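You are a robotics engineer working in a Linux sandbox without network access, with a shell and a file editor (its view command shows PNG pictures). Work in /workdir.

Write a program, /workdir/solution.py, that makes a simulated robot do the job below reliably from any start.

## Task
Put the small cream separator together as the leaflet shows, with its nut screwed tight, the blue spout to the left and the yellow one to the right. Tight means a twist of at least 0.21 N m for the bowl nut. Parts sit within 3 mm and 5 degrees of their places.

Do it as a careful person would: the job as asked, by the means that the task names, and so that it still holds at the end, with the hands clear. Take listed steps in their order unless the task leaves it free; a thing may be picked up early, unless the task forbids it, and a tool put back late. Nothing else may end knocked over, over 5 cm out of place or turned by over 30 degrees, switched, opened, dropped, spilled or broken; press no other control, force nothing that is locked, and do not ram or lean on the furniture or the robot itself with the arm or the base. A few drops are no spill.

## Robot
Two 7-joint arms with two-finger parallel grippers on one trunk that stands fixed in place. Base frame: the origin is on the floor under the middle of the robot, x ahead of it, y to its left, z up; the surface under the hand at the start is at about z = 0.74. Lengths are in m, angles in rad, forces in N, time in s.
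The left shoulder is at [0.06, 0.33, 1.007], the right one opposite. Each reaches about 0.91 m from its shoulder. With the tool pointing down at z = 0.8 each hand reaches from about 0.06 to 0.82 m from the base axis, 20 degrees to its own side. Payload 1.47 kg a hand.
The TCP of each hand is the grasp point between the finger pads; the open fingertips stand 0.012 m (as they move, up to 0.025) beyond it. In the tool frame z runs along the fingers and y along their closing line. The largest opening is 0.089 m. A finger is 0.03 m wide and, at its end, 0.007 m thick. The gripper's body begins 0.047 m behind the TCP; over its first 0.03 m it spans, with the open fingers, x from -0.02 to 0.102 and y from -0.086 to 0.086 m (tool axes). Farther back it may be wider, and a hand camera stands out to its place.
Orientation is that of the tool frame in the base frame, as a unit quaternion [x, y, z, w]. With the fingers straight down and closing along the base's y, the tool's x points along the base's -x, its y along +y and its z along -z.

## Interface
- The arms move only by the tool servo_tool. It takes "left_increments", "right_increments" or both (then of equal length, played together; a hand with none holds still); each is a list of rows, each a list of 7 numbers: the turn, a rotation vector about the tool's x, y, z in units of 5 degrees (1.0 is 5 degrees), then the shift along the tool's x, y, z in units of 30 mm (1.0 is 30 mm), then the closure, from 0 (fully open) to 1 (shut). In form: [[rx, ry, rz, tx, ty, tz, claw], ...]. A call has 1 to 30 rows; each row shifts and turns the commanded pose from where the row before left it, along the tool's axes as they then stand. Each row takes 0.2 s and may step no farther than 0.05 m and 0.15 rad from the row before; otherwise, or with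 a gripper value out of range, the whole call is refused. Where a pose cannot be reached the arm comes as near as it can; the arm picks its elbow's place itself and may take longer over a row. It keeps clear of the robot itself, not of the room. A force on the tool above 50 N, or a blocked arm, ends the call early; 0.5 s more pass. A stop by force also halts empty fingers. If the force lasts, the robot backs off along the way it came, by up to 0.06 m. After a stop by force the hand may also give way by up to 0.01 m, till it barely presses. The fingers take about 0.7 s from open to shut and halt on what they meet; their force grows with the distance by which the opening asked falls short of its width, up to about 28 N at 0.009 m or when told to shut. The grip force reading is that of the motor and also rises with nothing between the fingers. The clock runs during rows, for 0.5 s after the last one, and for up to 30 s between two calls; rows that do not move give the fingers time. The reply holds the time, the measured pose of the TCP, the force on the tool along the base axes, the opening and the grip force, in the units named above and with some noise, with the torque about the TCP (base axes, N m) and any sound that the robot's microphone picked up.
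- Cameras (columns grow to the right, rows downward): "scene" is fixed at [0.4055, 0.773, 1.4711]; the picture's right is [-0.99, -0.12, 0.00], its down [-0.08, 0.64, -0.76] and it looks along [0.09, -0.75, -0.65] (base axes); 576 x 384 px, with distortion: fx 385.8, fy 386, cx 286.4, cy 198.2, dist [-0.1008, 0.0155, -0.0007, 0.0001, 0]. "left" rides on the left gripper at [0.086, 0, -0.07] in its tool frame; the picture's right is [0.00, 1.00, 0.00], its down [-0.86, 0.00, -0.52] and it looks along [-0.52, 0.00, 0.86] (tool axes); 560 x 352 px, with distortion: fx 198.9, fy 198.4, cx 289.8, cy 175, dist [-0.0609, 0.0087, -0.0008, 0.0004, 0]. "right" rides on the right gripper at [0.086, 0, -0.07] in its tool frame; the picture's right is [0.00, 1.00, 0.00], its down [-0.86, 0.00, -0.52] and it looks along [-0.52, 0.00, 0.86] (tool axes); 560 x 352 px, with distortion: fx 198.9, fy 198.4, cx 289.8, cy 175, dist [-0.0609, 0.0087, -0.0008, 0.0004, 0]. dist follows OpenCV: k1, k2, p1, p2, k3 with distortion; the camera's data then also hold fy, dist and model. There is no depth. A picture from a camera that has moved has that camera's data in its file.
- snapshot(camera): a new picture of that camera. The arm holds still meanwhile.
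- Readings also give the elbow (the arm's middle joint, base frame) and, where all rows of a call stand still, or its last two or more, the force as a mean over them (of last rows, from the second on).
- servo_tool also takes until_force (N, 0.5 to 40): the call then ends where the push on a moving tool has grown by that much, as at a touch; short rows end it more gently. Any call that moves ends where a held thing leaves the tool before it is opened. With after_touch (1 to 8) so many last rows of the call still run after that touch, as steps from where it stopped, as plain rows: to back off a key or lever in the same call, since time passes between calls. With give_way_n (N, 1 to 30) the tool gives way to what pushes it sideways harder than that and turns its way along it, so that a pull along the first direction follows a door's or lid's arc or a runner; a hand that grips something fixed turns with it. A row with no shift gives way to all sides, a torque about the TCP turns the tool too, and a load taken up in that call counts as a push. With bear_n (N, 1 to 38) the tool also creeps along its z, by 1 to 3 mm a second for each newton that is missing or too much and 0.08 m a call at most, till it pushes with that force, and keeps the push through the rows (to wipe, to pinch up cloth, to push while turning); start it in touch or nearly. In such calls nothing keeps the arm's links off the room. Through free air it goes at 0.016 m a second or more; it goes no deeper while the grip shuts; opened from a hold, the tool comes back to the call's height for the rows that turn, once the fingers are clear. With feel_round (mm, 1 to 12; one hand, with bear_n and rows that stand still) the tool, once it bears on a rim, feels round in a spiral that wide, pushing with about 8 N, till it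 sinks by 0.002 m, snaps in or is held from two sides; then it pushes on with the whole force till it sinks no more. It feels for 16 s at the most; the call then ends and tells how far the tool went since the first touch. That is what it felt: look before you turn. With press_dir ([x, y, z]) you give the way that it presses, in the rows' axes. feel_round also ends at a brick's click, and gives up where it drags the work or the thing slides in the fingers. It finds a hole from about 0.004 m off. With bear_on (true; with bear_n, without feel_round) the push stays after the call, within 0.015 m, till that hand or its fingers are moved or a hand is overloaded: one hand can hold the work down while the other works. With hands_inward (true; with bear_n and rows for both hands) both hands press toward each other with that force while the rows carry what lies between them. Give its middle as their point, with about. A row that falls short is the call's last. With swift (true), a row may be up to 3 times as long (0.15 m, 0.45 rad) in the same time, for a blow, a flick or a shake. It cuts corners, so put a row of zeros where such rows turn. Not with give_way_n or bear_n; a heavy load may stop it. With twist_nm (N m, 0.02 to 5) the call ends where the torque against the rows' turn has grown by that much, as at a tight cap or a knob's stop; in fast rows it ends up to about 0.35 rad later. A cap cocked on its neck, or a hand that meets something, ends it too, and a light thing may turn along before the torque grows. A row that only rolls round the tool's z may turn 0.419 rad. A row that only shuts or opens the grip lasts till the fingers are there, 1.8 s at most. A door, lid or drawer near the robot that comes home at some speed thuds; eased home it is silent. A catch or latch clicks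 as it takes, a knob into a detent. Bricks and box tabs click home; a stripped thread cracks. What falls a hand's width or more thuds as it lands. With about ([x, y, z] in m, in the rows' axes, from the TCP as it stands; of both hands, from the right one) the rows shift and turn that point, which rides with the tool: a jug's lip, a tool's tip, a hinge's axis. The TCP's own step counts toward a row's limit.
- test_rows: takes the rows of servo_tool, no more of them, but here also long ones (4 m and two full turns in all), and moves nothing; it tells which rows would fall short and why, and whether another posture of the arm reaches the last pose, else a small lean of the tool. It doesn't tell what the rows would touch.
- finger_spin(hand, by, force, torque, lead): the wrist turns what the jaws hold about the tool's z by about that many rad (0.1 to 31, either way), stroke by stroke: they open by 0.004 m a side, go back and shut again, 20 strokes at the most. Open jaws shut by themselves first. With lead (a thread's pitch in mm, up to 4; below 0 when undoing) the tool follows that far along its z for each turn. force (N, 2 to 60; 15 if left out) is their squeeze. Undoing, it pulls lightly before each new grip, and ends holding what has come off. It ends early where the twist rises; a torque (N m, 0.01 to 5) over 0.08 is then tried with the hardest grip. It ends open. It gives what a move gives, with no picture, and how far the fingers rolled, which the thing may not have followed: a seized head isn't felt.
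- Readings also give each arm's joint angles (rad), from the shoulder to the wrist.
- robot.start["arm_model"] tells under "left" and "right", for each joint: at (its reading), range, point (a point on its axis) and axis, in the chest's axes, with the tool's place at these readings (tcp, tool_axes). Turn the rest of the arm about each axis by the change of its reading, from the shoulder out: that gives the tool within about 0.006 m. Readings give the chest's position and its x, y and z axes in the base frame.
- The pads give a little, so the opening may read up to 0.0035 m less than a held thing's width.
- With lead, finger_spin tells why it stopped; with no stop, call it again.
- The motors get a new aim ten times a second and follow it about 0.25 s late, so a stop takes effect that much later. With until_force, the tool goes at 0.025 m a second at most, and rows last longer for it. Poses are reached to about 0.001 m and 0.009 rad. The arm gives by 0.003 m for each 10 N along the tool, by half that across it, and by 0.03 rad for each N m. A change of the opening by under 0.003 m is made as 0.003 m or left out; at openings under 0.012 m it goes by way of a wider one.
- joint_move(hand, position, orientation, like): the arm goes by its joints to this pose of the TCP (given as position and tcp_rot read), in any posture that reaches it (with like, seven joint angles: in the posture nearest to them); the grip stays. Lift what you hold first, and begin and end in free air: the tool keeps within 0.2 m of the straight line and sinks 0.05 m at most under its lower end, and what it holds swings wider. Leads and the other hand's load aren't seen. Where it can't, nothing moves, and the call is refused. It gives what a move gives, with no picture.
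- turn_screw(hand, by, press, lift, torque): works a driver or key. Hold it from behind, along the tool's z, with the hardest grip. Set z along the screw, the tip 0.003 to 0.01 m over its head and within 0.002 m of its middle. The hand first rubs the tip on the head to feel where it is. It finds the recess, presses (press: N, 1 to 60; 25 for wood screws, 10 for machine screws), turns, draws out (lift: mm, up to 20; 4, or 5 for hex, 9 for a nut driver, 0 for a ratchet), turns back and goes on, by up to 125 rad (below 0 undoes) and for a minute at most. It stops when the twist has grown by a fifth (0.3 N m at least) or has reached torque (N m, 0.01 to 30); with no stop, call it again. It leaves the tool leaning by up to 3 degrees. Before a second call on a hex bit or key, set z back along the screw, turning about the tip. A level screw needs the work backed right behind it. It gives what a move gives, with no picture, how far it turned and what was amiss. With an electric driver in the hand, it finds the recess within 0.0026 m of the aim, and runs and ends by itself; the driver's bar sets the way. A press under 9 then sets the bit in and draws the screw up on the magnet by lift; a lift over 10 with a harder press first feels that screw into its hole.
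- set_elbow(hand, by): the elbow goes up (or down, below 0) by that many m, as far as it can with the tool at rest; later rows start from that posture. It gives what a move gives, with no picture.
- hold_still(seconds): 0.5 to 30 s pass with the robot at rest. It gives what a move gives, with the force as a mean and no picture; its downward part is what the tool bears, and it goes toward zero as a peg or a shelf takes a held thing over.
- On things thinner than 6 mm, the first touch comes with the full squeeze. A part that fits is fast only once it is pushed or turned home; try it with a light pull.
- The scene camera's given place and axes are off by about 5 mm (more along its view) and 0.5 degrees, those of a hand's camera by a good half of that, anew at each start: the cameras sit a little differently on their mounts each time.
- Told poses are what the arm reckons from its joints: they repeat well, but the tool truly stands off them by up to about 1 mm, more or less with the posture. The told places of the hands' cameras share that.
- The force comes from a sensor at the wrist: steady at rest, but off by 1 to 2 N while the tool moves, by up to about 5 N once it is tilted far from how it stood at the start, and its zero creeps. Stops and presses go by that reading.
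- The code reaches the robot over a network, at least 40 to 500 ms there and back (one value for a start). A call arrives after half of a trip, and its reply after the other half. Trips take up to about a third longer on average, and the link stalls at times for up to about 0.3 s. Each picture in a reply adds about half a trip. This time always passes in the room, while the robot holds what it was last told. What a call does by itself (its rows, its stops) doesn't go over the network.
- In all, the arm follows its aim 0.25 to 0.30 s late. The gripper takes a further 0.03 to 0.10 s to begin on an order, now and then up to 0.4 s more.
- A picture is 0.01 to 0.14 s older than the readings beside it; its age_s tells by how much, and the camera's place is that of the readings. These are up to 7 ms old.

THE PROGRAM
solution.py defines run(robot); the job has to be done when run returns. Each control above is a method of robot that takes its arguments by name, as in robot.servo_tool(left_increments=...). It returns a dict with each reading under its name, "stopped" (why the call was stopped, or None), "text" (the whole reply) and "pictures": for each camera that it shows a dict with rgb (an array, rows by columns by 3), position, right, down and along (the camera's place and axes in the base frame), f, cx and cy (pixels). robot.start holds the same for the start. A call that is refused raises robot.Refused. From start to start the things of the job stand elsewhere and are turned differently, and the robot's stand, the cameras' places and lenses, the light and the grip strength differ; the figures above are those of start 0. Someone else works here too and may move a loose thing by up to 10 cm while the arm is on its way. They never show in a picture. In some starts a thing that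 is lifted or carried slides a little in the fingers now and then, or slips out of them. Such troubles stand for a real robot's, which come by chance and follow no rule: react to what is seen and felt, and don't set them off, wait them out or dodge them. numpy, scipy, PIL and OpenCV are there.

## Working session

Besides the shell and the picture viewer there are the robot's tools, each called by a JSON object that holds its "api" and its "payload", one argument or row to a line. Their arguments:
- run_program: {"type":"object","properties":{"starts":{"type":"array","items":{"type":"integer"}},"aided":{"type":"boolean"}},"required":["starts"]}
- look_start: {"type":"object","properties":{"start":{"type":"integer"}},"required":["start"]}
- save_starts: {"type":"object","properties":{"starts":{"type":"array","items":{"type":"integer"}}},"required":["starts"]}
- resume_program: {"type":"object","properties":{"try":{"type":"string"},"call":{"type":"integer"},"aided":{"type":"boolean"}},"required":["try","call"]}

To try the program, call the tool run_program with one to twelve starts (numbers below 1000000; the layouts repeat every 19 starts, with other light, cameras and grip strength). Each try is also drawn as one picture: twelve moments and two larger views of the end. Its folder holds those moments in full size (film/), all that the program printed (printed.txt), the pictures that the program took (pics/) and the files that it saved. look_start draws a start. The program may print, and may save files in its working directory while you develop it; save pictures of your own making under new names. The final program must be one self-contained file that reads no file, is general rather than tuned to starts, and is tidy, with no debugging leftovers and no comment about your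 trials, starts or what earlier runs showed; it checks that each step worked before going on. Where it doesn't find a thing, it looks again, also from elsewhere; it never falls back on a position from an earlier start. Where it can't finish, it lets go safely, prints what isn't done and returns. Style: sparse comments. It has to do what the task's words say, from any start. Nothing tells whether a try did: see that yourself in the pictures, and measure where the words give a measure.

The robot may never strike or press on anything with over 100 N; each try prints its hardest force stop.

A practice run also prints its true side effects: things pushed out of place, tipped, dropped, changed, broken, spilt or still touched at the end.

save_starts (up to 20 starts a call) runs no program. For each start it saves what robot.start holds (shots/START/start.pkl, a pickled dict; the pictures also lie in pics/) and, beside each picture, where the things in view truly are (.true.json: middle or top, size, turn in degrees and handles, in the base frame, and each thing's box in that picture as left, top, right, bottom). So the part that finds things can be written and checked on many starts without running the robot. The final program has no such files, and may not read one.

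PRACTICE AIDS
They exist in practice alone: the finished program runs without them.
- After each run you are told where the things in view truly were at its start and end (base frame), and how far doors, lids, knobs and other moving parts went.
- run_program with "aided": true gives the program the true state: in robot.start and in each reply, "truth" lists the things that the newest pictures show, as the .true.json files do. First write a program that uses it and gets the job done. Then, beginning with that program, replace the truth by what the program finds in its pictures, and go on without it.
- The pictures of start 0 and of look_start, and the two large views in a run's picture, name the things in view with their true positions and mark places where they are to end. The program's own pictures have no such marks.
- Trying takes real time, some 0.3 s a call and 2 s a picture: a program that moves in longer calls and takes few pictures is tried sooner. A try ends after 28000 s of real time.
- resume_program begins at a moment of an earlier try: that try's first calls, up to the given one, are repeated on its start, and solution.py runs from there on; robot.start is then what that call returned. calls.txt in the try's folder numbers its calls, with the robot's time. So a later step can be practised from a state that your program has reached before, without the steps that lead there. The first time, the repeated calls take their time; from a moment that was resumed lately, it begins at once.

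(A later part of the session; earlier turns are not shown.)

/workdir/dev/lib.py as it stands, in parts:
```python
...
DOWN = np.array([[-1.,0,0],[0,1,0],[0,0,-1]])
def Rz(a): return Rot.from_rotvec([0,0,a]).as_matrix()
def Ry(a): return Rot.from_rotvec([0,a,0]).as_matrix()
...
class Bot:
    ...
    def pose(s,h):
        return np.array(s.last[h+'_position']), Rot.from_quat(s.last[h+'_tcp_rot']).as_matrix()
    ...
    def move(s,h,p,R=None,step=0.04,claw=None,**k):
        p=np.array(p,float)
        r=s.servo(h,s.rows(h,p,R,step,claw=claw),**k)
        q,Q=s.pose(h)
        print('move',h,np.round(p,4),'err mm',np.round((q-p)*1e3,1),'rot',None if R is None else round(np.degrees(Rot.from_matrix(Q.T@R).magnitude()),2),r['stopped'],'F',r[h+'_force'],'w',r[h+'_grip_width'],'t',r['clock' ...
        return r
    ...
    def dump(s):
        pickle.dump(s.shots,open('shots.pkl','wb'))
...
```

View /workdir/v/a.png

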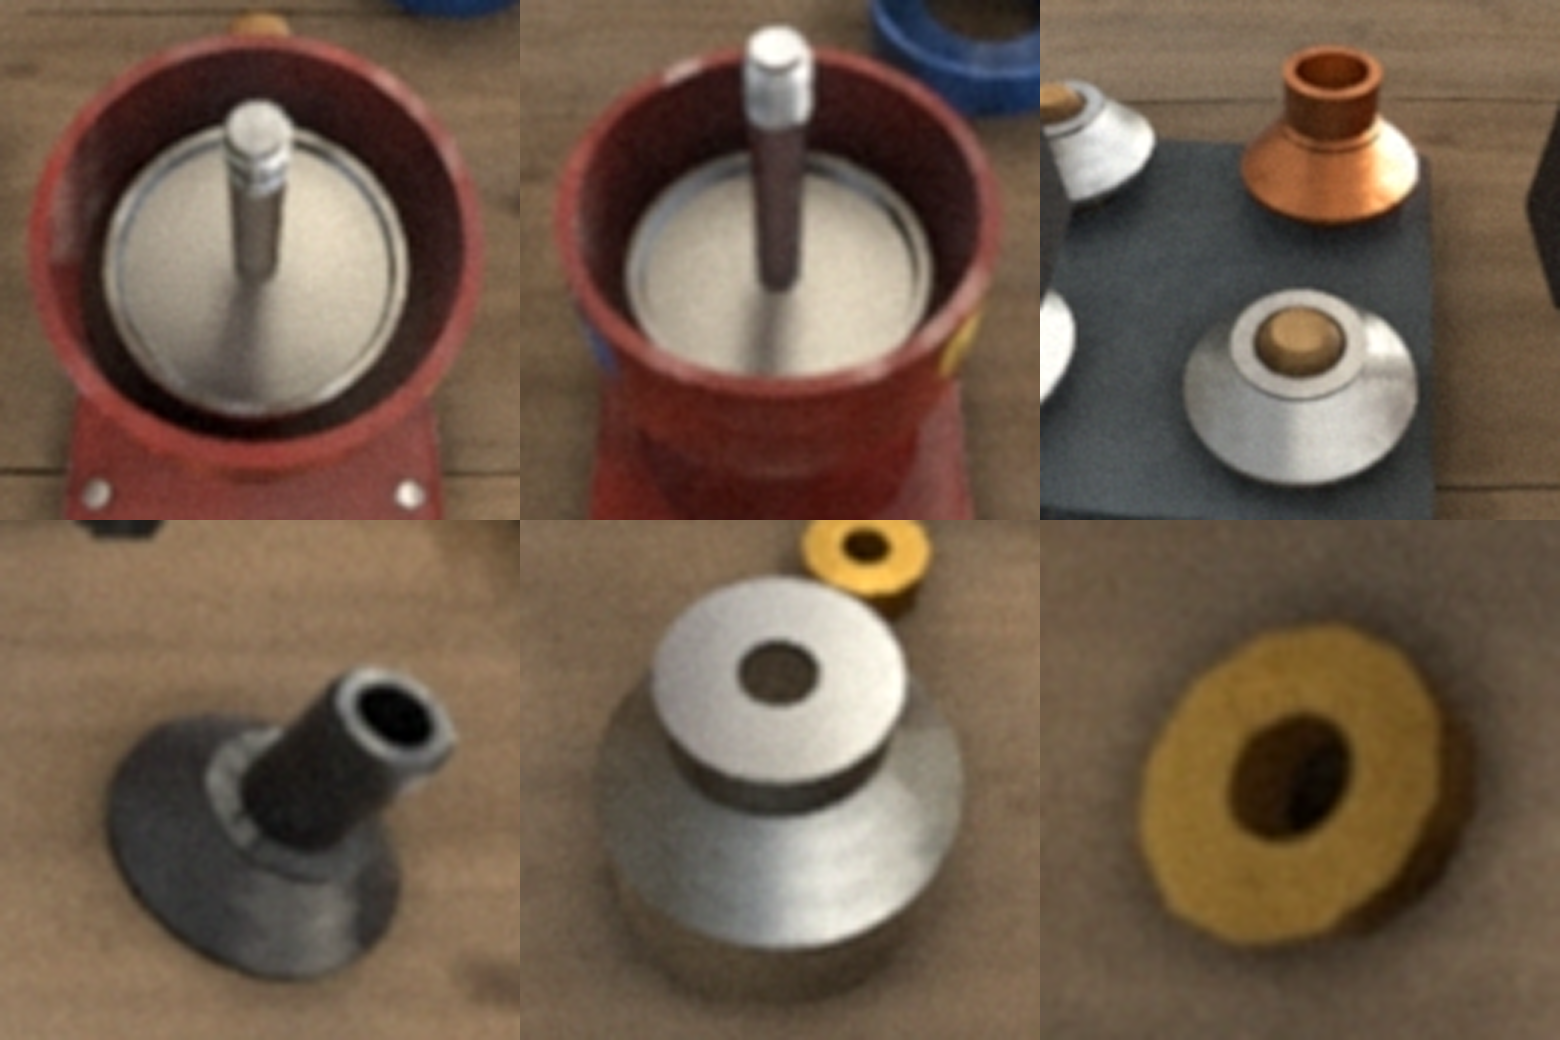

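```bash
cd /workdir; python3 -c "
import pickle,numpy as np
from scipy.spatial.transform import Rotation as Rot
np.set_printoptions(precision=4,suppress=True,linewidth=200)
for i in range(19):
    d=pickle.load(open(f'shots/{i}/start.pkl','rb'))
    for h in ['left']:
        p=d['pictures'][h];R=Rot.from_quat(d[h+'_tcp_rot']).as_matrix()
        print(i,h,R.T@(p['position']-d[h+'_position']),R.T@p['along'],p['f'],p['fy'],p['cx'],p['cy'],p['dist'],d['pictures']['right']['cx'],d['pictures']['right']['cy'],d['arm_model'][h]['point'][0],d['pictures']['scene']['position'])
"
```

```text
0 left [ 0.0866 -0.0006 -0.0699] [-0.5184  0.0002  0.8552] 198.9 198.4 289.8 175.0 [-0.0609  0.0087 -0.0008  0.0004  0.    ] 289.8 175.0 [0.06, 0.33, 0.0] [0.4055 0.773  1.4711]
1 left [ 0.0861  0.0006 -0.0697] [-0.5153 -0.0025  0.8571] 198.9 198.4 289.8 175.0 [-0.0609  0.0087 -0.0008  0.0004  0.    ] 289.8 175.0 [0.06, 0.33, 0.0] [0.3173 0.6034 1.6785]
2 left [ 0.0863 -0.0006 -0.0699] [-0.5171  0.      0.8559] 198.9 198.4 289.8 175.0 [-0.0609  0.0087 -0.0008  0.0004  0.    ] 289.8 175.0 [0.06, 0.33, 0.0] [0.1389 0.6874 1.5353]
3 left [ 0.0867 -0.0008 -0.07  ] [-0.5197  0.0005  0.8543] 198.9 198.4 289.8 175.0 [-0.0609  0.0087 -0.0008  0.0004  0.    ] 289.8 175.0 [0.06, 0.33, 0.0] [ 0.4435 -0.5483  1.7513]
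4 left [ 0.0856  0.0004 -0.0698] [-0.5167 -0.0004  0.8562] 198.9 198.4 289.8 175.0 [-0.0609  0.0087 -0.0008  0.0004  0.    ] 289.8 175.0 [0.06, 0.33, 0.0] [0.4002 0.717  1.5259]
5 left [ 0.0855 -0.0007 -0.0697] [-0.518   0.0016  0.8554] 198.9 198.4 289.8 175.0 [-0.0609  0.0087 -0.0008  0.0004  0.    ] 289.8 175.0 [0.06, 0.33, 0.0] [0.1331 1.3519 1.9647]
6 left [ 0.0863  0.0004 -0.0698] [-0.5167  0.0004  0.8562] 198.9 198.4 289.8 175.0 [-0.0609  0.0087 -0.0008  0.0004  0.    ] 289.8 175.0 [0.06, 0.33, 0.0] [0.3169 0.7389 1.5804]
7 left [ 0.0859  0.0005 -0.0698] [-0.5168  0.      0.8561] 198.9 198.4 289.8 175.0 [-0.0609  0.0087 -0.0008  0.0004  0.    ] 289.8 175.0 [0.06, 0.33, 0.0] [0.0241 0.9217 1.7091]
8 left [ 0.0856  0.0003 -0.0699] [-0.5173 -0.0001  0.8558] 198.9 198.4 289.8 175.0 [-0.0609  0.0087 -0.0008  0.0004  0.    ] 289.8 175.0 [0.06, 0.33, 0.0] [ 0.2762 -0.6956  1.6419]
9 left [ 0.0854 -0.0002 -0.0697] [-0.5178 -0.0008  0.8555] 198.9 198.4 289.8 175.0 [-0.0609  0.0087 -0.0008  0.0004  0.    ] 289.8 175.0 [0.06, 0.33, 0.0] [ 0.1682 -1.1145  1.6471]
10 left [ 0.0871  0.0008 -0.0693] [-0.517   0.0004  0.8559] 198.9 198.4 289.8 175.0 [-0.0609  0.0087 -0.0008  0.0004  0.    ] 289.8 175.0 [0.06, 0.33, 0.0] [0.2494 1.0771 1.7402]
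11 left [ 0.0871 -0.0003 -0.0702] [-0.5177  0.0002  0.8556] 198.9 198.4 289.8 175.0 [-0.0609  0.0087 -0.0008  0.0004  0.    ] 289.8 175.0 [0.06, 0.33, 0.0] [ 0.4126 -0.7851  1.4883]
12 left [ 0.0857 -0.0002 -0.0697] [-0.518  -0.0022  0.8554] 198.9 198.4 289.8 175.0 [-0.0609  0.0087 -0.0008  0.0004  0.    ] 289.8 175.0 [0.06, 0.33, 0.0] [0.2282 0.7481 1.657 ]
13 left [ 0.0867 -0.0001 -0.0701] [-0.5164  0.001   0.8563] 198.9 198.4 289.8 175.0 [-0.0609  0.0087 -0.0008  0.0004  0.    ] 289.8 175.0 [0.06, 0.33, 0.0] [0.3566 0.7121 1.6643]
14 left [ 0.0858 -0.0002 -0.0698] [-0.5174 -0.0008  0.8557] 198.9 198.4 289.8 175.0 [-0.0609  0.0087 -0.0008  0.0004  0.    ] 289.8 175.0 [0.06, 0.33, 0.0] [0.1863 0.9454 1.5026]
15 left [ 0.0864 -0.0006 -0.0698] [-0.516   0.0008  0.8566] 198.9 198.4 289.8 175.0 [-0.0609  0.0087 -0.0008  0.0004  0.    ] 289.8 175.0 [0.06, 0.33, 0.0] [0.4589 0.871  1.5889]
16 left [ 0.0859 -0.0007 -0.0697] [-0.5176  0.0008  0.8556] 198.9 198.4 289.8 175.0 [-0.0609  0.0087 -0.0008  0.0004  0.    ] 289.8 175.0 [0.06, 0.33, 0.0] [0.2088 1.0707 1.7984]
17 left [ 0.0861 -0.0005 -0.0699] [-0.5171  0.0004  0.8559] 198.9 198.4 289.8 175.0 [-0.0609  0.0087 -0.0008  0.0004  0.    ] 289.8 175.0 [0.06, 0.33, 0.0] [ 0.1389 -0.695   1.5179]
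18 left [ 0.0868  0.     -0.0698] [-0.518  -0.0008  0.8553] 198.9 198.4 289.8 175.0 [-0.0609  0.0087 -0.0008  0.0004  0.    ] 289.8 175.0 [0.06, 0.33, 0.0] [0.096  1.328  1.9249]
```

```bash
cd /workdir; cat > dev/e2.py <<'EOF'
def run(robot):
    b=Bot(robot)
    def snap(h,tag):
        b.last=robot.hold_still(seconds=0.5)
        b.snap(h,(tag,{k:v for k,v in b.last.items() if k not in('pictures','text')}))
    def yawto(h,p,y0,y1,tilt=0):
        n=max(1,int(abs(y1-y0)//100)+1)
        for y in np.linspace(y0,y1,n+1)[1:]:
            b.move(h,p,Rz(np.radians(y))@Ry(np.radians(tilt))@DOWN)
    b.move('right',[0.25,-0.45,1.1],DOWN)
    y0=0
    for y in (0,60,120,180,240,290):
        yawto('left',[0.52,0.05,0.95],y0,y); y0=y; snap('left','sep')
        b.move('left',[0.52,0.05,1.02]); snap('left','sep')
    yawto('left',[0.52,0.05,1.0],y0,0); y0=0
    for name,p,ys in [('disc',[0.606,0.367,0.81],(0,90,180,270)),('neck',[0.587,0.198,0.83],(270,180,0)),('nut',[0.434,0.273,0.80],(0,90,180)),('hood',[0.36,0.295,0.835],(270,180,90,0)),('float',[0.387,0.105,0.80],(0,90,270)),('carrier',[0.384,-0.011,0.82],(270,90,0))]:
        for y in ys:
            q,_=b.pose('left'); b.move('left',[q[0],q[1],0.96])
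            yawto('left',[p[0],p[1],0.96],y0,y); y0=y
            b.move('left',p); snap('left',name)
    q,_=b.pose('left'); b.move('left',[q[0],q[1],1.0])
    b.move('left',[0.25,0.45,1.1],DOWN)
    y0=0
    for name,p,ys in [('chamber',[0.425,-0.406,0.82],(0,-90,-180,-270)),('cream',[0.476,-0.178,0.80],(-270,-180,0)),('tank',[0.652,-0.307,0.85],(0,-90,-180,-270))]:
        for y in ys:
            q,_=b.pose('right'); b.move('right',[q[0],q[1],0.96])
            yawto('right',[p[0],p[1],0.96],y0,y); y0=y
            b.move('right',p); snap('right',name)
    q,_=b.pose('right'); b.move('right',[q[0],q[1],0.98])
    for y in (-270,-180,-90,0):
        yawto('right',[0.52,0.05,0.98],y0,y); y0=y; snap('right','sep')
    # low side views
    for name,c,t in [('tank',[0.50,-0.36,0.80],[0.652,-0.307,0.76]),('chamber',[0.28,-0.406,0.81],[0.425,-0.406,0.76]),('cream',[0.33,-0.20,0.80],[0.476,-0.178,0.75])]:
        c=np.array(c); R=Ry(np.radians(-15))@DOWN
        p=c-R@np.array([0.086,0,-0.07]); p[2]=0.80 if name!='tank' else 0.80
        p[:2]-=[0.05,0]
        q,_=b.pose('right'); b.move('right',[q[0],q[1],0.98])
        b.move('right',[p[0],p[1],0.98],R)
        p[2]=0.78
        if name=='tank': p[:2]=[0.55,-0.28]; p[2]=0.79
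        b.move('right',p,R,until_force=5); snap('right',name)
    b.dump()
EOF
cat dev/lib.py dev/e2.py > solution.py
```

```text
(no output)
```

{"api": "run_program", "payload": {
  "starts": [0]
}}

```text
start 0: the program ran to its end; ended at 411 s after 229 calls; force stops 0; side effects: none; picture: runs/004_start0/film.png
truly, at the start (base frame, m): disc carrier middle [0.384, -0.011, 0.763], turned -21.0 degrees; cone disc middle [0.522, 0.377, 0.776], turned -97.0 degrees; cone disc middle [0.512, 0.292, 0.776], turned -97.0 degrees; cone disc middle [0.502, 0.208, 0.776], turned -97.0 degrees; cone disc middle [0.606, 0.367, 0.776], turned -97.0 degrees; cone disc middle [0.596, 0.282, 0.776], turned -97.0 degrees; necked disc middle [0.587, 0.198, 0.783], turned -97.0 degrees; bowl hood middle [0.36, 0.295, 0.771], turned -88.0 degrees; milk spout middle [0.709, -0.063, 0.754], turned -108.0 degrees; cream spout middle [0.476, -0.178, 0.754], turned -82.0 degrees; float chamber middle [0.425, -0.406, 0.763], turned -71.0 degrees; milk float middle [0.387, 0.105, 0.753], turned -28.0 degrees; milk tank middle [0.652, -0.307, 0.772], turned -116.0 degrees; bowl nut middle [0.434, 0.273, 0.746], turned 84.0 degrees; drying board middle [0.554, 0.287, 0.764], turned -97.0 degrees; small separator crank middle [0.615, 0.05, 0.771], turned to 0.0 degrees (shut 0.0, open 360.0)
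truly, at the end (base frame, m): disc carrier middle [0.384, -0.011, 0.763], turned -21.0 degrees; cone disc middle [0.522, 0.377, 0.776], turned -97.0 degrees; cone disc middle [0.512, 0.292, 0.776], turned -97.0 degrees; cone disc middle [0.502, 0.208, 0.776], turned -97.0 degrees; cone disc middle [0.606, 0.367, 0.776], turned -97.0 degrees; cone disc middle [0.596, 0.282, 0.776], turned -97.0 degrees; necked disc middle [0.587, 0.198, 0.783], turned -97.0 degrees; bowl hood middle [0.36, 0.295, 0.771], turned -88.0 degrees; milk spout middle [0.709, -0.063, 0.754], turned -108.0 degrees; cream spout middle [0.476, -0.178, 0.754], turned -82.0 degrees; float chamber middle [0.425, -0.406, 0.763], turned -71.0 degrees; milk float middle [0.387, 0.105, 0.753], turned -28.0 degrees; milk tank middle [0.652, -0.307, 0.772], turned -116.0 degrees; bowl nut middle [0.434, 0.273, 0.746], turned 84.0 degrees; small separator crank middle [0.615, 0.05, 0.771], turned to 0.0 degrees (shut 0.0, open 360.0)
truly, parts that move: small separator crank turns from 0 (shut) to 360 (open) degrees: 0 at the start, 0 to 0 on the way, 0 at the end
 -0.5] rot None None F [-0.4, 0.0, -0.4] w 0.0889 t 317.5 []
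move right [ 0.652 -0.307  0.96 ] err mm [0.1 0.1 0. ] rot 0.36 None F [-0.4, 0.0, 0.1] w 0.0889 t 321.0 []
move right [ 0.652 -0.307  0.85 ] err mm [0.9 0.9 0.8] rot None None F [-0.1, -0.2, 0.4] w 0.0889 t 322.4 []
move right [ 0.652  -0.3071  0.96  ] err mm [ 0.   0.1 -1. ] rot None None F [-0.2, -0.1, -0.3] w 0.0889 t 325.7 []
move right [ 0.652 -0.307  0.96 ] err mm [ 0.6 -0.3  0.6] rot 0.47 None F [-0.5, -0.2, 0.2] w 0.0889 t 329.1 []
move right [ 0.652 -0.307  0.85 ] err mm [-0.1  0.4  0.1] rot None None F [-0.3, -0.3, 0.0] w 0.0889 t 330.7 []
move right [ 0.652  -0.3064  0.96  ] err mm [-0.9 -0.9 -1.2] rot None None F [-0.2, -0.1, -0.2] w 0.0889 t 334.0 []
move right [ 0.652 -0.307  0.96 ] err mm [0.9 0.8 1. ] rot 0.41 None F [-0.4, -0.2, 0.2] w 0.0889 t 337.4 []
move right [ 0.652 -0.307  0.85 ] err mm [-0.4 -0.3 -0.3] rot None None F [-0.4, -0.1, 0.1] w 0.0889 t 339.0 []
move right [ 0.6518 -0.3072  0.98  ] err mm [-0.3 -0.5 -1.3] rot None None F [-0.7, -0.1, -0.3] w 0.0889 t 342.4 []
move right [0.52 0.05 0.98] err mm [ 0.8  1.1 -0.3] rot 0.11 None F [-0.2, 0.0, 0.1] w 0.0889 t 345.5 []
move right [0.52 0.05 0.98] err mm [-0.4  0.1  0.3] rot 0.26 None F [-0.3, -0.2, 0.2] w 0.0889 t 350.8 []
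move right [0.52 0.05 0.98] err mm [0.4 0.5 0.7] rot 0.44 None F [-0.3, 0.0, 0.2] w 0.0889 t 356.0 []
move right [0.52 0.05 0.98] err mm [0.3 0.5 0.4] rot 0.2 None F [-0.4, -0.2, 0.1] w 0.0889 t 361.3 []
move right [0.5204 0.0504 0.98  ] err mm [0.  0.  0.3] rot None None F [-0.5, -0.3, 0.0] w 0.0889 t 364.2 []
move right [ 0.5512 -0.36    0.98  ] err mm [0.8 0.6 0.9] rot 0.24 None F [-0.6, 0.0, 0.1] w 0.0889 t 368.2 []
move right [ 0.55 -0.28  0.79] err mm [-0.1 -0.1  0.2] rot 0.24 None F [-0.3, -0.1, 0.2] w 0.0889 t 377.4 []
move right [ 0.5496 -0.28    0.98  ] err mm [-0.4 -0.5  0.1] rot None None F [-0.5, -0.1, 0.0] w 0.0889 t 381.2 []
move right [ 0.3312 -0.406   0.98  ] err mm [ 0.1 -1.2 -1. ] rot 0.45 None F [-0.1, -0.3, 0.2] w 0.0889 t 383.6 []
move right [ 0.3312 -0.406   0.78  ] err mm [0.4 0.4 0.6] rot 0.17 None F [-0.4, -0.1, 0.1] w 0.0889 t 392.5 []
move right [ 0.3316 -0.4054  0.98  ] err mm [ 0.8 -0.4 -0.4] rot None None F [-0.4, -0.1, -0.1] w 0.0889 t 396.9 []
move right [ 0.3812 -0.2     0.98  ] err mm [-1.2 -1.1 -0.9] rot 0.24 None F [-0.6, -0.2, 0.3] w 0.0889 t 399.9 []
move right [ 0.3812 -0.2     0.78  ] err mm [1.  1.  0.7] rot 0.31 None F [-0.5, -0.3, 0.1] w 0.0889 t 409.5 []
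```

```bash
cd /workdir; grep -c . runs/004_start0/printed.txt; awk '{ if ($0 ~ /rot [1-9]/) print }' runs/004_start0/printed.txt | head; python3 -c "
import pickle,cv2,numpy as np
from scipy.spatial.transform import Rotation as Rot
np.set_printoptions(precision=4,suppress=True,linewidth=200)
s=pickle.load(open('runs/004_start0/shots.pkl','rb'))
for i,(t,h,r) in enumerate(s):
    p=r['pictures'][h];d=t[1];R=Rot.from_quat(d[h+'_tcp_rot']).as_matrix()
    if i%3==0: print(i,t[0],h,d[h+'_position'],R.T@(p['position']-d[h+'_position']),R.T@p['along'],R.T@p['right'],d[h+'_joint angles'][-1],d.get(h+' joints allow a turn about the tool\'s z of'))
print(s[0][0][1].keys(), s[0][2]['taken'], s[0][2]['text'],len(s))
ims=[cv2.rotate(r['pictures'][c]['rgb'][...,::-1],cv2.ROTATE_180) for t,c,r in s]
cv2.imwrite('v/a.png',np.hstack(ims[-3:]))
"
```

```text
129
0 sep left [0.5202, 0.0505, 0.9501] [ 0.087  -0.0003 -0.0701] [-0.5186  0.0007  0.8551] [-0.0006  1.     -0.0011] -2.742 None
3 sep left [0.5195, 0.0502, 1.0205] [ 0.0867  0.0001 -0.0697] [-0.5191 -0.0001  0.8548] [-0.0002  1.      0.0001] -1.7 None
6 sep left [0.5201, 0.0493, 0.9506] [ 0.0857  0.0003 -0.07  ] [-0.5144 -0.0012  0.8575] [0.0001 1.     0.0015] 0.18 None
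9 sep left [0.5199, 0.0506, 1.0195] [ 0.0857  0.0001 -0.0697] [-0.5162  0.0001  0.8565] [0.0009 1.     0.0005] 1.166 None
12 disc left [0.6077, 0.3688, 0.8109] [ 0.0867 -0.0005 -0.0699] [-0.5186  0.0022  0.855 ] [ 0.002   1.     -0.0014] -2.957 None
15 disc left [0.6052, 0.3675, 0.8107] [ 0.0859 -0.0002 -0.0698] [-0.5168  0.0015  0.8561] [-0.0006  1.     -0.0022] 1.548 None
18 neck left [0.5875, 0.1984, 0.83] [ 0.0868 -0.0005 -0.0699] [-0.5194  0.0014  0.8545] [ 0.      1.     -0.0017] -2.599 None
21 nut left [0.434, 0.2729, 0.7996] [ 0.0855  0.0001 -0.0699] [-0.5162 -0.0011  0.8564] [0.0011 1.     0.002 ] 0.173 None
24 hood left [0.3604, 0.2945, 0.8353] [ 0.0866  0.0005 -0.0702] [-0.518  -0.0019  0.8554] [-0.0007  1.      0.0019] -1.545 None
27 float left [0.3861, 0.1053, 0.7995] [ 0.0864  0.0004 -0.0701] [-0.517  -0.0012  0.8559] [-0.0019  1.      0.0003] -0.923 None
30 carrier left [0.3833, -0.0105, 0.8196] [ 0.0867  0.0004 -0.07  ] [-0.5191 -0.      0.8547] [0.0009 1.     0.0006] -0.475 None
33 chamber right [0.4244, -0.4064, 0.82] [ 0.0869  0.0004 -0.0699] [-0.5161 -0.0005  0.8565] [-0.0008  1.      0.0002] -1.086 None
36 cream right [0.476, -0.178, 0.8004] [ 0.0858  0.0001 -0.0696] [-0.5176 -0.0028  0.8557] [-0.0011  1.      0.0025] 1.834 None
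39 tank right [0.6512, -0.3084, 0.8494] [ 0.0859  0.0008 -0.0695] [-0.5188  0.0012  0.8549] [ 0.0005  1.     -0.0009] -3.039 None
42 tank right [0.6518, -0.3072, 0.8502] [ 0.0853 -0.0002 -0.0695] [-0.5173  0.0003  0.8559] [0.0013 1.     0.0004] 1.422 None
45 sep right [0.5205, 0.0503, 0.9805] [ 0.0871 -0.0002 -0.0696] [-0.5171  0.0009  0.8559] [-0.001   1.     -0.0017] -0.843 None
48 chamber right [0.3316, -0.4054, 0.7808] [ 0.0864  0.0002 -0.0696] [-0.5188  0.0029  0.855 ] [ 0.0007  1.     -0.0028] -2.543 None
dict_keys(['stopped', 'clock', 'left_position', 'left_tcp_rot', 'left_force', 'left_mean force', 'left_ft_torque', 'left_grip_width', 'left_gripper_force', 'left_joint angles', 'left_elbow', 'right_position', 'right_tcp_rot', 'right_force', 'right_mean force', 'right_ft_torque', 'right_grip_width', 'right_gripper_force', 'right_joint angles', 'right_elbow', 'chest position', 'chest axes'])  taken 50
```

View /workdir/v/a.png

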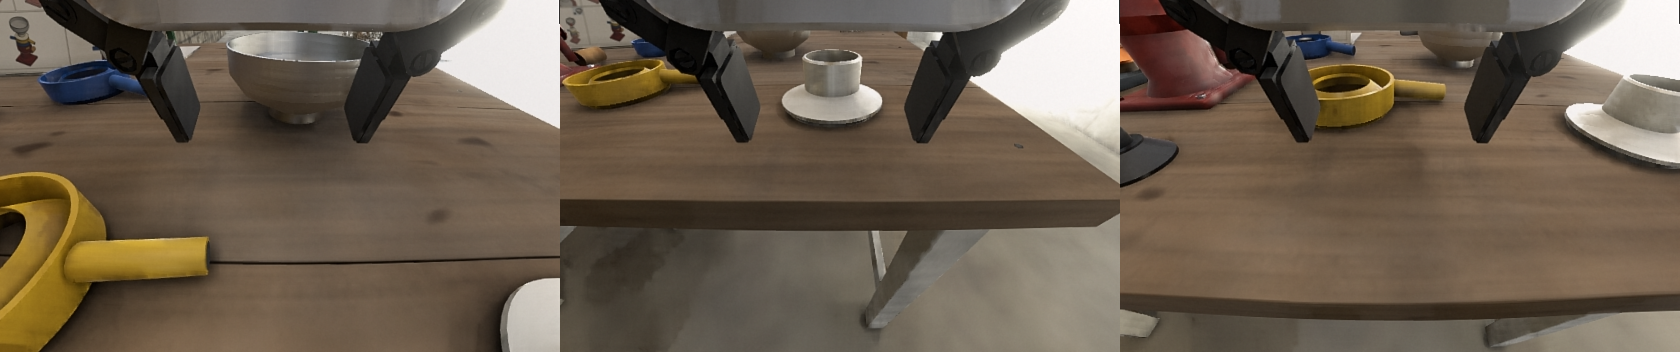

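```bash
cd /workdir; cat > dev/geo.py <<'EOF'
import numpy as np, cv2, pickle
from scipy.spatial.transform import Rotation as Rot
from scipy.optimize import least_squares
np.set_printoptions(precision=4,suppress=True,linewidth=200)
MOUNT_R=Rot.from_matrix(np.array([[0,1,0],[-0.8557,0,-0.5174],[-0.5174,0,0.8557]]).T).as_matrix()
MOUNT_P=np.array([0.0862,0,-0.0698])
class V:
    def __init__(s,pic,tool=None):
        s.pic=pic; s.rgb=pic['rgb']; s.img=cv2.GaussianBlur(pic['rgb'].astype(np.float32),(0,0),0.6)
        s.p0=np.array(pic['position'],float); s.R0=Rot.from_matrix(np.column_stack([pic['right'],pic['down'],pic['along']])).as_matrix()
        if tool is not None:
            s.p0=tool[0]+tool[1]@MOUNT_P; s.R0=tool[1]@MOUNT_R
        s.mount(np.zeros(6))
    def mount(s,m):
        s.p=s.p0+s.R0@m[:3]; s.R=s.R0@Rot.from_rotvec(m[3:]).as_matrix()
    def proj(s,X):
        c=(X-s.p)@s.R; x=c[...,0]/c[...,2]; y=c[...,1]/c[...,2]; r2=x*x+y*y
        k1,k2,p1,p2,k3=s.pic['dist']; g=1+r2*(k1+r2*(k2+r2*k3))
        return np.stack([s.pic['f']*(x*g+2*p1*x*y+p2*(r2+2*x*x))+s.pic['cx'], s.pic['fy']*(y*g+p1*(r2+2*y*y)+2*p2*x*y)+s.pic['cy']],-1)
    def samp(s,uv,img=None):
        img=s.img if img is None else img
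        sh=uv.shape[:-1]; u=uv.reshape(-1,sh[-1],2).astype(np.float32)
        return cv2.remap(img,u[...,0],u[...,1],cv2.INTER_CUBIC,borderMode=cv2.BORDER_REPLICATE).reshape(*sh,-1)
    def ray(s,uv):
        K=np.array([[s.pic['f'],0,s.pic['cx']],[0,s.pic['fy'],s.pic['cy']],[0,0,1]])
        x=cv2.undistortPointsIter(np.array(uv,float).reshape(-1,1,2),K,np.array(s.pic['dist']),None,None,(3,30,1e-9))[:,0]
        return np.c_[x,np.ones(len(x))]@s.R.T
def circ(x,y,r,z,a): return np.stack([x+r*np.cos(a),y+r*np.sin(a),z+0*a],-1)
def rzmap(vs,xy,rmax,z0,z1,st=0.00025,n=48):
    rs=np.arange(st*4,rmax,st); zs=np.arange(z1,z0,-st); a=np.linspace(0,2*np.pi,n,endpoint=False)
    out=np.zeros((len(zs),len(rs)))
    for v in vs:
        for i,z in enumerate(zs):
            P=circ(xy[0],xy[1],rs[:,None],z,a[None]+0*rs[:,None]); P2=circ(xy[0],xy[1],rs[:,None],z,a[None]+0*rs[:,None]+1e-3)
            u=v.proj(P); t=v.proj(P2)-u; t/=np.linalg.norm(t,axis=-1,keepdims=True); nr=np.stack([t[...,1],-t[...,0]],-1)
            g=np.linalg.norm(v.samp(u+.5*nr)-v.samp(u-.5*nr),axis=-1)
            out[i]+=np.sqrt(g).mean(1)
    return out/len(vs),rs,zs
def showrz(o,rs,zs,k=3,title=''):
    from scipy.ndimage import maximum_filter
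    im=cv2.applyColorMap((255*(o-o.min())/(o.max()-o.min())).astype(np.uint8),cv2.COLORMAP_INFERNO)
    im=cv2.resize(im,None,fx=k,fy=k,interpolation=cv2.INTER_NEAREST)
    pk=np.argwhere((o==maximum_filter(o,7))); pk=sorted(pk,key=lambda p:-o[tuple(p)])[:10]
    print(title,[(round(rs[j]*1e3,1),round((zs[i]-.74)*1e3,1),round(o[i,j],1)) for i,j in pk].__repr__().replace('np.float64',''))
    for r in np.arange(0.01,rs[-1],0.01):
        x=int((r-rs[0])/(rs[1]-rs[0])*k); cv2.putText(im,str(round(r*1e3)),(x-8,12),0,0.4,(0,255,0)); cv2.line(im,(x,14),(x,22),(0,255,0))
    for z in np.arange(0.74,zs[0],0.01):
        y=int((zs[0]-z)/(zs[0]-zs[1])*k); cv2.putText(im,str(round((z-.74)*1e3)),(10,y+4),0,0.4,(0,255,0)); cv2.line(im,(0,y),(8,y),(0,255,0))
    return im
def hcat(l):
    h=max(i.shape[0] for i in l); return np.hstack([np.pad(i,((0,h-i.shape[0]),(0,4),(0,0))) for i in l])
def grid(l,n):
    l=l+[l[0]*0]*(-len(l)%n)
    return np.vstack([np.hstack(l[i:i+n]) for i in range(0,len(l),n)])
def load(path,usetool=False):
    out=[]
    for t,h,r in pickle.load(open(path,'rb')):
        d=t[1]; tool=(np.array(d[h+'_position']),Rot.from_quat(d[h+'_tcp_rot']).as_matrix())
        v=V(r['pictures'][h],tool if usetool else None); v.tag=t[0]; v.hand=h; v.tool=tool; v.read=d; out.append(v)
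    return out
EOF
cat > dev/m1.py <<'EOF'
from geo import *
vs=load('../runs/004_start0/shots.pkl')
sep=[v for v in vs if v.tag=='sep' and v.hand=='left']
best=None
o,rs,zs=rzmap(sep,(0.52,0.05),0.06,0.82,0.93,st=0.0005)
a=showrz(o,rs,zs,4)
ims=[v.rgb[100:,140:440,::-1] for v in sep]
cv2.imwrite('../v/a.png',hcat([a,grid(ims,4)]))
EOF
cd dev; time python3 m1.py
```

```text
 [((6.0), (152.5), (3.9)), ((46.0), (88.0), (3.8)), ((47.0), (98.0), (3.8)), ((2.5), (159.0), (3.7)), ((5.0), (168.0), (3.7)), ((40.5), (80.0), (3.7)), ((42.5), (93.5), (3.7)), ((41.5), (96.0), (3.6)), ((29.0), (98.5), (3.6)), ((36.0), (123.0), (3.6))]
real	0m4.831s
user	0m4.620s
sys	0m0.356s
```

View /workdir/v/a.png

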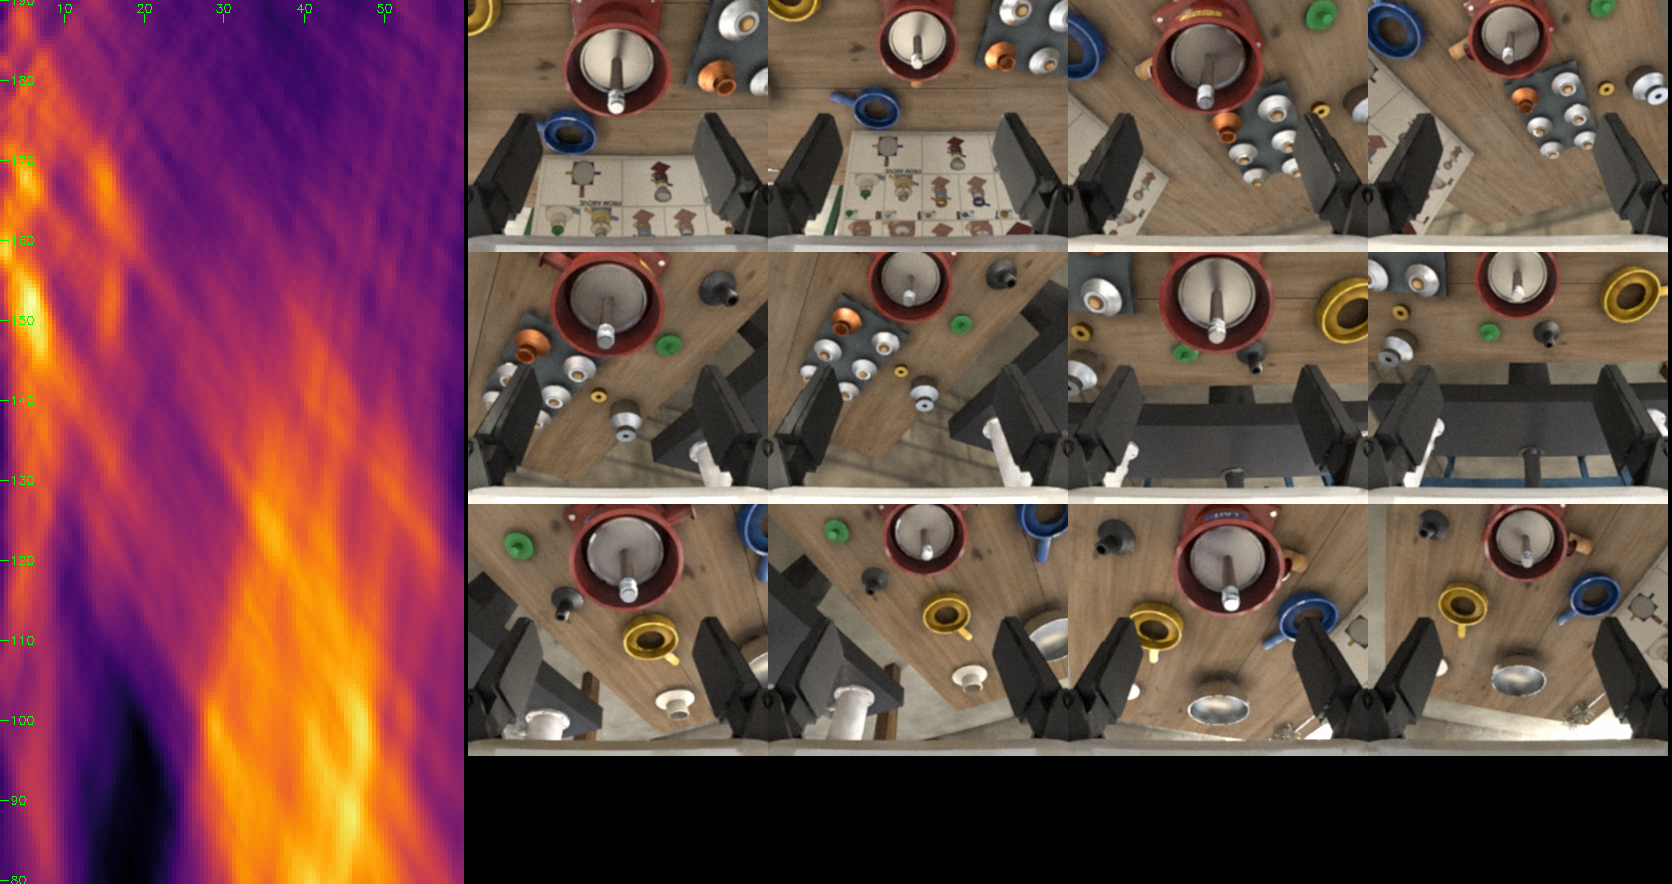

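```bash
cd /workdir/dev; cat >> geo.py <<'EOF'
def edges(v,P,P2,w,st=0.5):
    u=v.proj(P); t=v.proj(P2)-u; t/=np.linalg.norm(t,axis=-1,keepdims=True); n=np.stack([t[:,1],-t[:,0]],-1)
    d=np.arange(-w-1,w+1.01,st)
    pr=sum(v.samp(u[:,None]+d[None,:,None]*n[:,None]+k*t[:,None]) for k in(-1,0,1))/3
    pr=np.sqrt(np.maximum(pr,0)+4)*20 if 0 else pr
    g=np.linalg.norm(pr[:,2:]-pr[:,:-2],axis=-1); d=d[1:-1]
    pk=(g[:,1:-1]>=g[:,:-2])&(g[:,1:-1]>g[:,2:])
    sc=pk*np.sqrt(g[:,1:-1])*np.exp(-.5*(d[1:-1]/w)**2*2)
    j=sc.argmax(1)+1; i=np.arange(len(u)); a,b,c=g[i,j-1],g[i,j],g[i,j+1]
    off=d[j]+st*np.clip(.5*(a-c)/(a-2*b+c-1e-9),-1,1)
    ok=(sc.max(1)>0)&(b>4)&(u[:,0]>3)&(u[:,0]<556)&(u[:,1]>3)&(u[:,1]<348)
    return u+off[:,None]*n,n,ok,b
def bundle(vs,objs,m0,ws=(5,3,2,1.5,1.5),fitm=True,n=72,quiet=False):
    # objs: dict tag -> [x,y,[[r,z,freeR,freeZ],...]]
    a=np.linspace(0,2*np.pi,n,endpoint=False); m=m0.copy()
    def pack():
        x=list(m)
        for o in objs.values():
            x+=o[:2]
            for c in o[2]: x+=c[:2]
        return np.array(x)
    def unpack(x):
        m[:]=x[:6];k=6
        for o in objs.values():
            o[:2]=x[k:k+2];k+=2
            for c in o[2]: c[:2]=x[k:k+2];k+=2
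        for v in vs: v.mount(m)
    free=[fitm]*6
    for o in objs.values():
        free+=[1,1]
        for c in o[2]: free+=c[2:4]
    free=np.array(free,bool); unpack(pack())
    for w in ws:
        obs=[]
        for v in vs:
            if v.tag not in objs: continue
            o=objs[v.tag]
            for c in o[2]:
                aa=a
                if len(c)>4:
                    az=np.arctan2(v.p[1]-o[1],v.p[0]-o[0]); aa=a[c[4](np.cos(a-az))]
                e,nr,ok,g=edges(v,circ(o[0],o[1],c[0],c[1],aa),circ(o[0],o[1],c[0],c[1],aa+1e-3),w)
                obs.append((v,o,c,aa[ok],e[ok],nr[ok]))
        x0=pack()
        def res(y):
            x=x0.copy();x[free]=y;unpack(x)
            return np.concatenate([((v.proj(circ(o[0],o[1],c[0],c[1],aa))-e)*nr).sum(1) for v,o,c,aa,e,nr in obs]+[m[:3]/0.004,m[3:]/0.006])
        r=least_squares(res,x0[free],loss='cauchy',f_scale=max(0.3,w/6),x_scale=1e-3); rr=res(r.x)
    if not quiet:
        print('mount',m*1e3,'med',np.median(abs(rr)))
        for t,o in objs.items(): print(t,np.round(o[:2],5),[(round(float(c[0])*1e3,2),round(float(c[1]-.74)*1e3,2)) for c in o[2]])
    return m
def overlay(v,o,k=4,half=60,pts=40):
    c=v.proj(np.array([o[0],o[1],np.mean([c[1] for c in o[2]])])); x0,y0=(c-half).astype(int)
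    im=cv2.warpAffine(v.rgb[...,::-1],np.array([[k,0,-k*x0+(k-1)/2],[0,k,-k*y0+(k-1)/2]],float),(2*half*k,2*half*k),flags=cv2.INTER_CUBIC)
    for c in o[2]:
        for u in v.proj(circ(o[0],o[1],c[0],c[1],np.linspace(0,2*np.pi,pts))):
            cv2.circle(im,tuple(np.round((u-[x0,y0])*k+(k-1)/2).astype(int)),1,(0,255,0),-1)
    return im
EOF
cat > m2.py <<'EOF'
from geo import *
for usetool in (0,1):
  vs=load('../runs/004_start0/shots.pkl',usetool)
  sep=[v for v in vs if v.tag=='sep' and v.hand=='left']
  A=np.zeros((3,3));b=np.zeros(3)
  for v,uv in((sep[0],(288,206)),(sep[6],(289,181))):
    d=v.ray(uv)[0];d/=np.linalg.norm(d);M=np.eye(3)-np.outer(d,d);A+=M;b+=M@v.p
  top=np.linalg.solve(A,b);print(top)
  if not usetool:
    o,rs,zs=rzmap(sep,top,0.06,0.82,0.93,st=0.0005)
    a=showrz(o,rs,zs,4)
    cv2.imwrite('../v/a.png',a)
EOF
python3 m2.py
```

```text
[0.5309 0.0493 0.9043]
 [((5.5), (167.0), (7.1)), ((38.0), (98.0), (6.8)), ((4.5), (149.0), (5.7)), ((46.0), (123.0), (5.7)), ((36.5), (89.5), (5.3)), ((2.0), (174.0), (4.8)), ((2.0), (159.5), (4.4)), ((50.0), (117.0), (4.4)), ((6.0), (93.5), (4.1)), ((6.0), (132.5), (3.8))]
[0.531  0.0494 0.9045]
```

View /workdir/v/a.png

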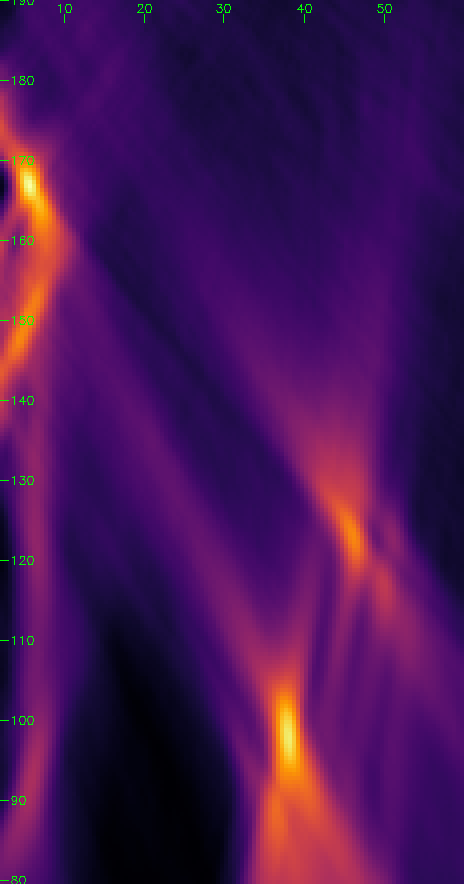

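```bash
cd /workdir/dev; cat > m2.py <<'EOF'
from geo import *
for usetool in (1,0):
  vs=load('../runs/004_start0/shots.pkl',usetool)
  for h in('right','left'):
    sep=[v for v in vs if v.hand==h]
    objs={'sep':[0.531,0.0495,[[.0055,.907,1,1],[.046,.863,1,1],[.050,.863,1,1],[.038,.838,1,1,lambda c:c<0.3]]]}
    if h=='left':
        objs.update(disc=[.606,.367,[[.0275,.768,1,1,lambda c:c>-0.3]]],nut=[.434,.273,[[.0148,.753,1,0]]],hood=[.36,.295,[[.019,.802,1,0],[.006,.802,1,0]]],float=[.387,.105,[[.021,.743,1,1]]],carrier=[.384,-.011,[[.009,.786,1,0]]])
    else:
        objs.update(tank=[.652,-.307,[[.065,.804,1,0]]],cream=[.476,-.178,[[.049,.768,1,0]]],chamber=[.425,-.406,[[.027,.786,1,0],[.049,.75,1,1]]])
    m=bundle(sep,objs,np.zeros(6),ws=(6,4,3,2,1.5,1.5))
    if not usetool: np.save(f'mount_{h}.npy',m); pickle.dump({k:o[:2] for k,o in objs.items()},open(f'xy_{h}.pkl','wb'))
ims=[overlay(v,objs[v.tag],3,60) for v in sep if v.tag in objs]
cv2.imwrite('../v/a.png',grid([ims[i] for i in (0,4,8,12,13,19,22,23,26,29)],5))
EOF
time python3 m2.py
```

```text
mount [ 0.5646 -0.5367  0.9067 -7.4073  5.2712 -3.5028] med 0.1983978151176308
sep [0.5302 0.0501] [(5.01, 165.87), (45.27, 122.64), (49.43, 122.71), (36.66, 98.29)]
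tank [ 0.6524 -0.3065] [(63.76, 64.0)]
cream [ 0.4747 -0.1775] [(48.38, 28.0)]
chamber [ 0.4257 -0.4058] [(23.55, 46.0), (48.84, 8.28)]
mount [ 0.7194 -0.5745  2.3362  0.3538 -0.3227  8.4294] med 0.20190117562569695
sep [0.5302 0.0496] [(5.12, 166.58), (45.6, 122.46), (49.17, 116.55), (37.63, 97.29)]
disc [0.6063 0.3669] [(27.76, 29.95)]
nut [0.4344 0.2728] [(14.93, 13.0)]
hood [0.3603 0.2945] [(19.27, 62.0), (6.22, 62.0)]
float [0.3872 0.1051] [(20.99, 7.51)]
carrier [ 0.3837 -0.0106] [(8.42, 46.0)]
mount [  0.8265  -1.0961   0.1974 -10.5421   3.2652   0.7806] med 0.21761515136231913
sep [0.5305 0.051 ] [(5.02, 165.53), (45.47, 122.39), (49.64, 122.45), (36.75, 98.15)]
tank [ 0.6517 -0.3059] [(64.87, 64.0)]
cream [ 0.4755 -0.1764] [(48.86, 28.0)]
chamber [ 0.4261 -0.4048] [(23.72, 46.0), (49.08, 8.27)]
mount [-0.0743 -0.5272  2.7719  1.0165  4.1334  0.3832] med 0.1954594409638113
sep [0.5301 0.0495] [(5.14, 166.29), (45.58, 122.14), (49.18, 116.2), (37.68, 96.79)]
disc [0.6062 0.3666] [(27.76, 29.7)]
nut [0.4342 0.2726] [(14.89, 13.0)]
hood [0.36   0.2943] [(19.23, 62.0), (6.23, 62.0)]
float [0.3869 0.1049] [(20.93, 7.71)]
carrier [ 0.3835 -0.0109] [(8.44, 46.0)]Traceback (most recent call last):
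  File "/workdir/dev/m2.py", line 14, in <module>
    cv2.imwrite('../v/a.png',grid([ims[i] for i in (0,4,8,12,13,19,22,23,26,29)],5))
                                   ~~~^^^
IndexError: list index out of range

real	0m26.384s
user	0m44.750s
sys	0m0.539s
```

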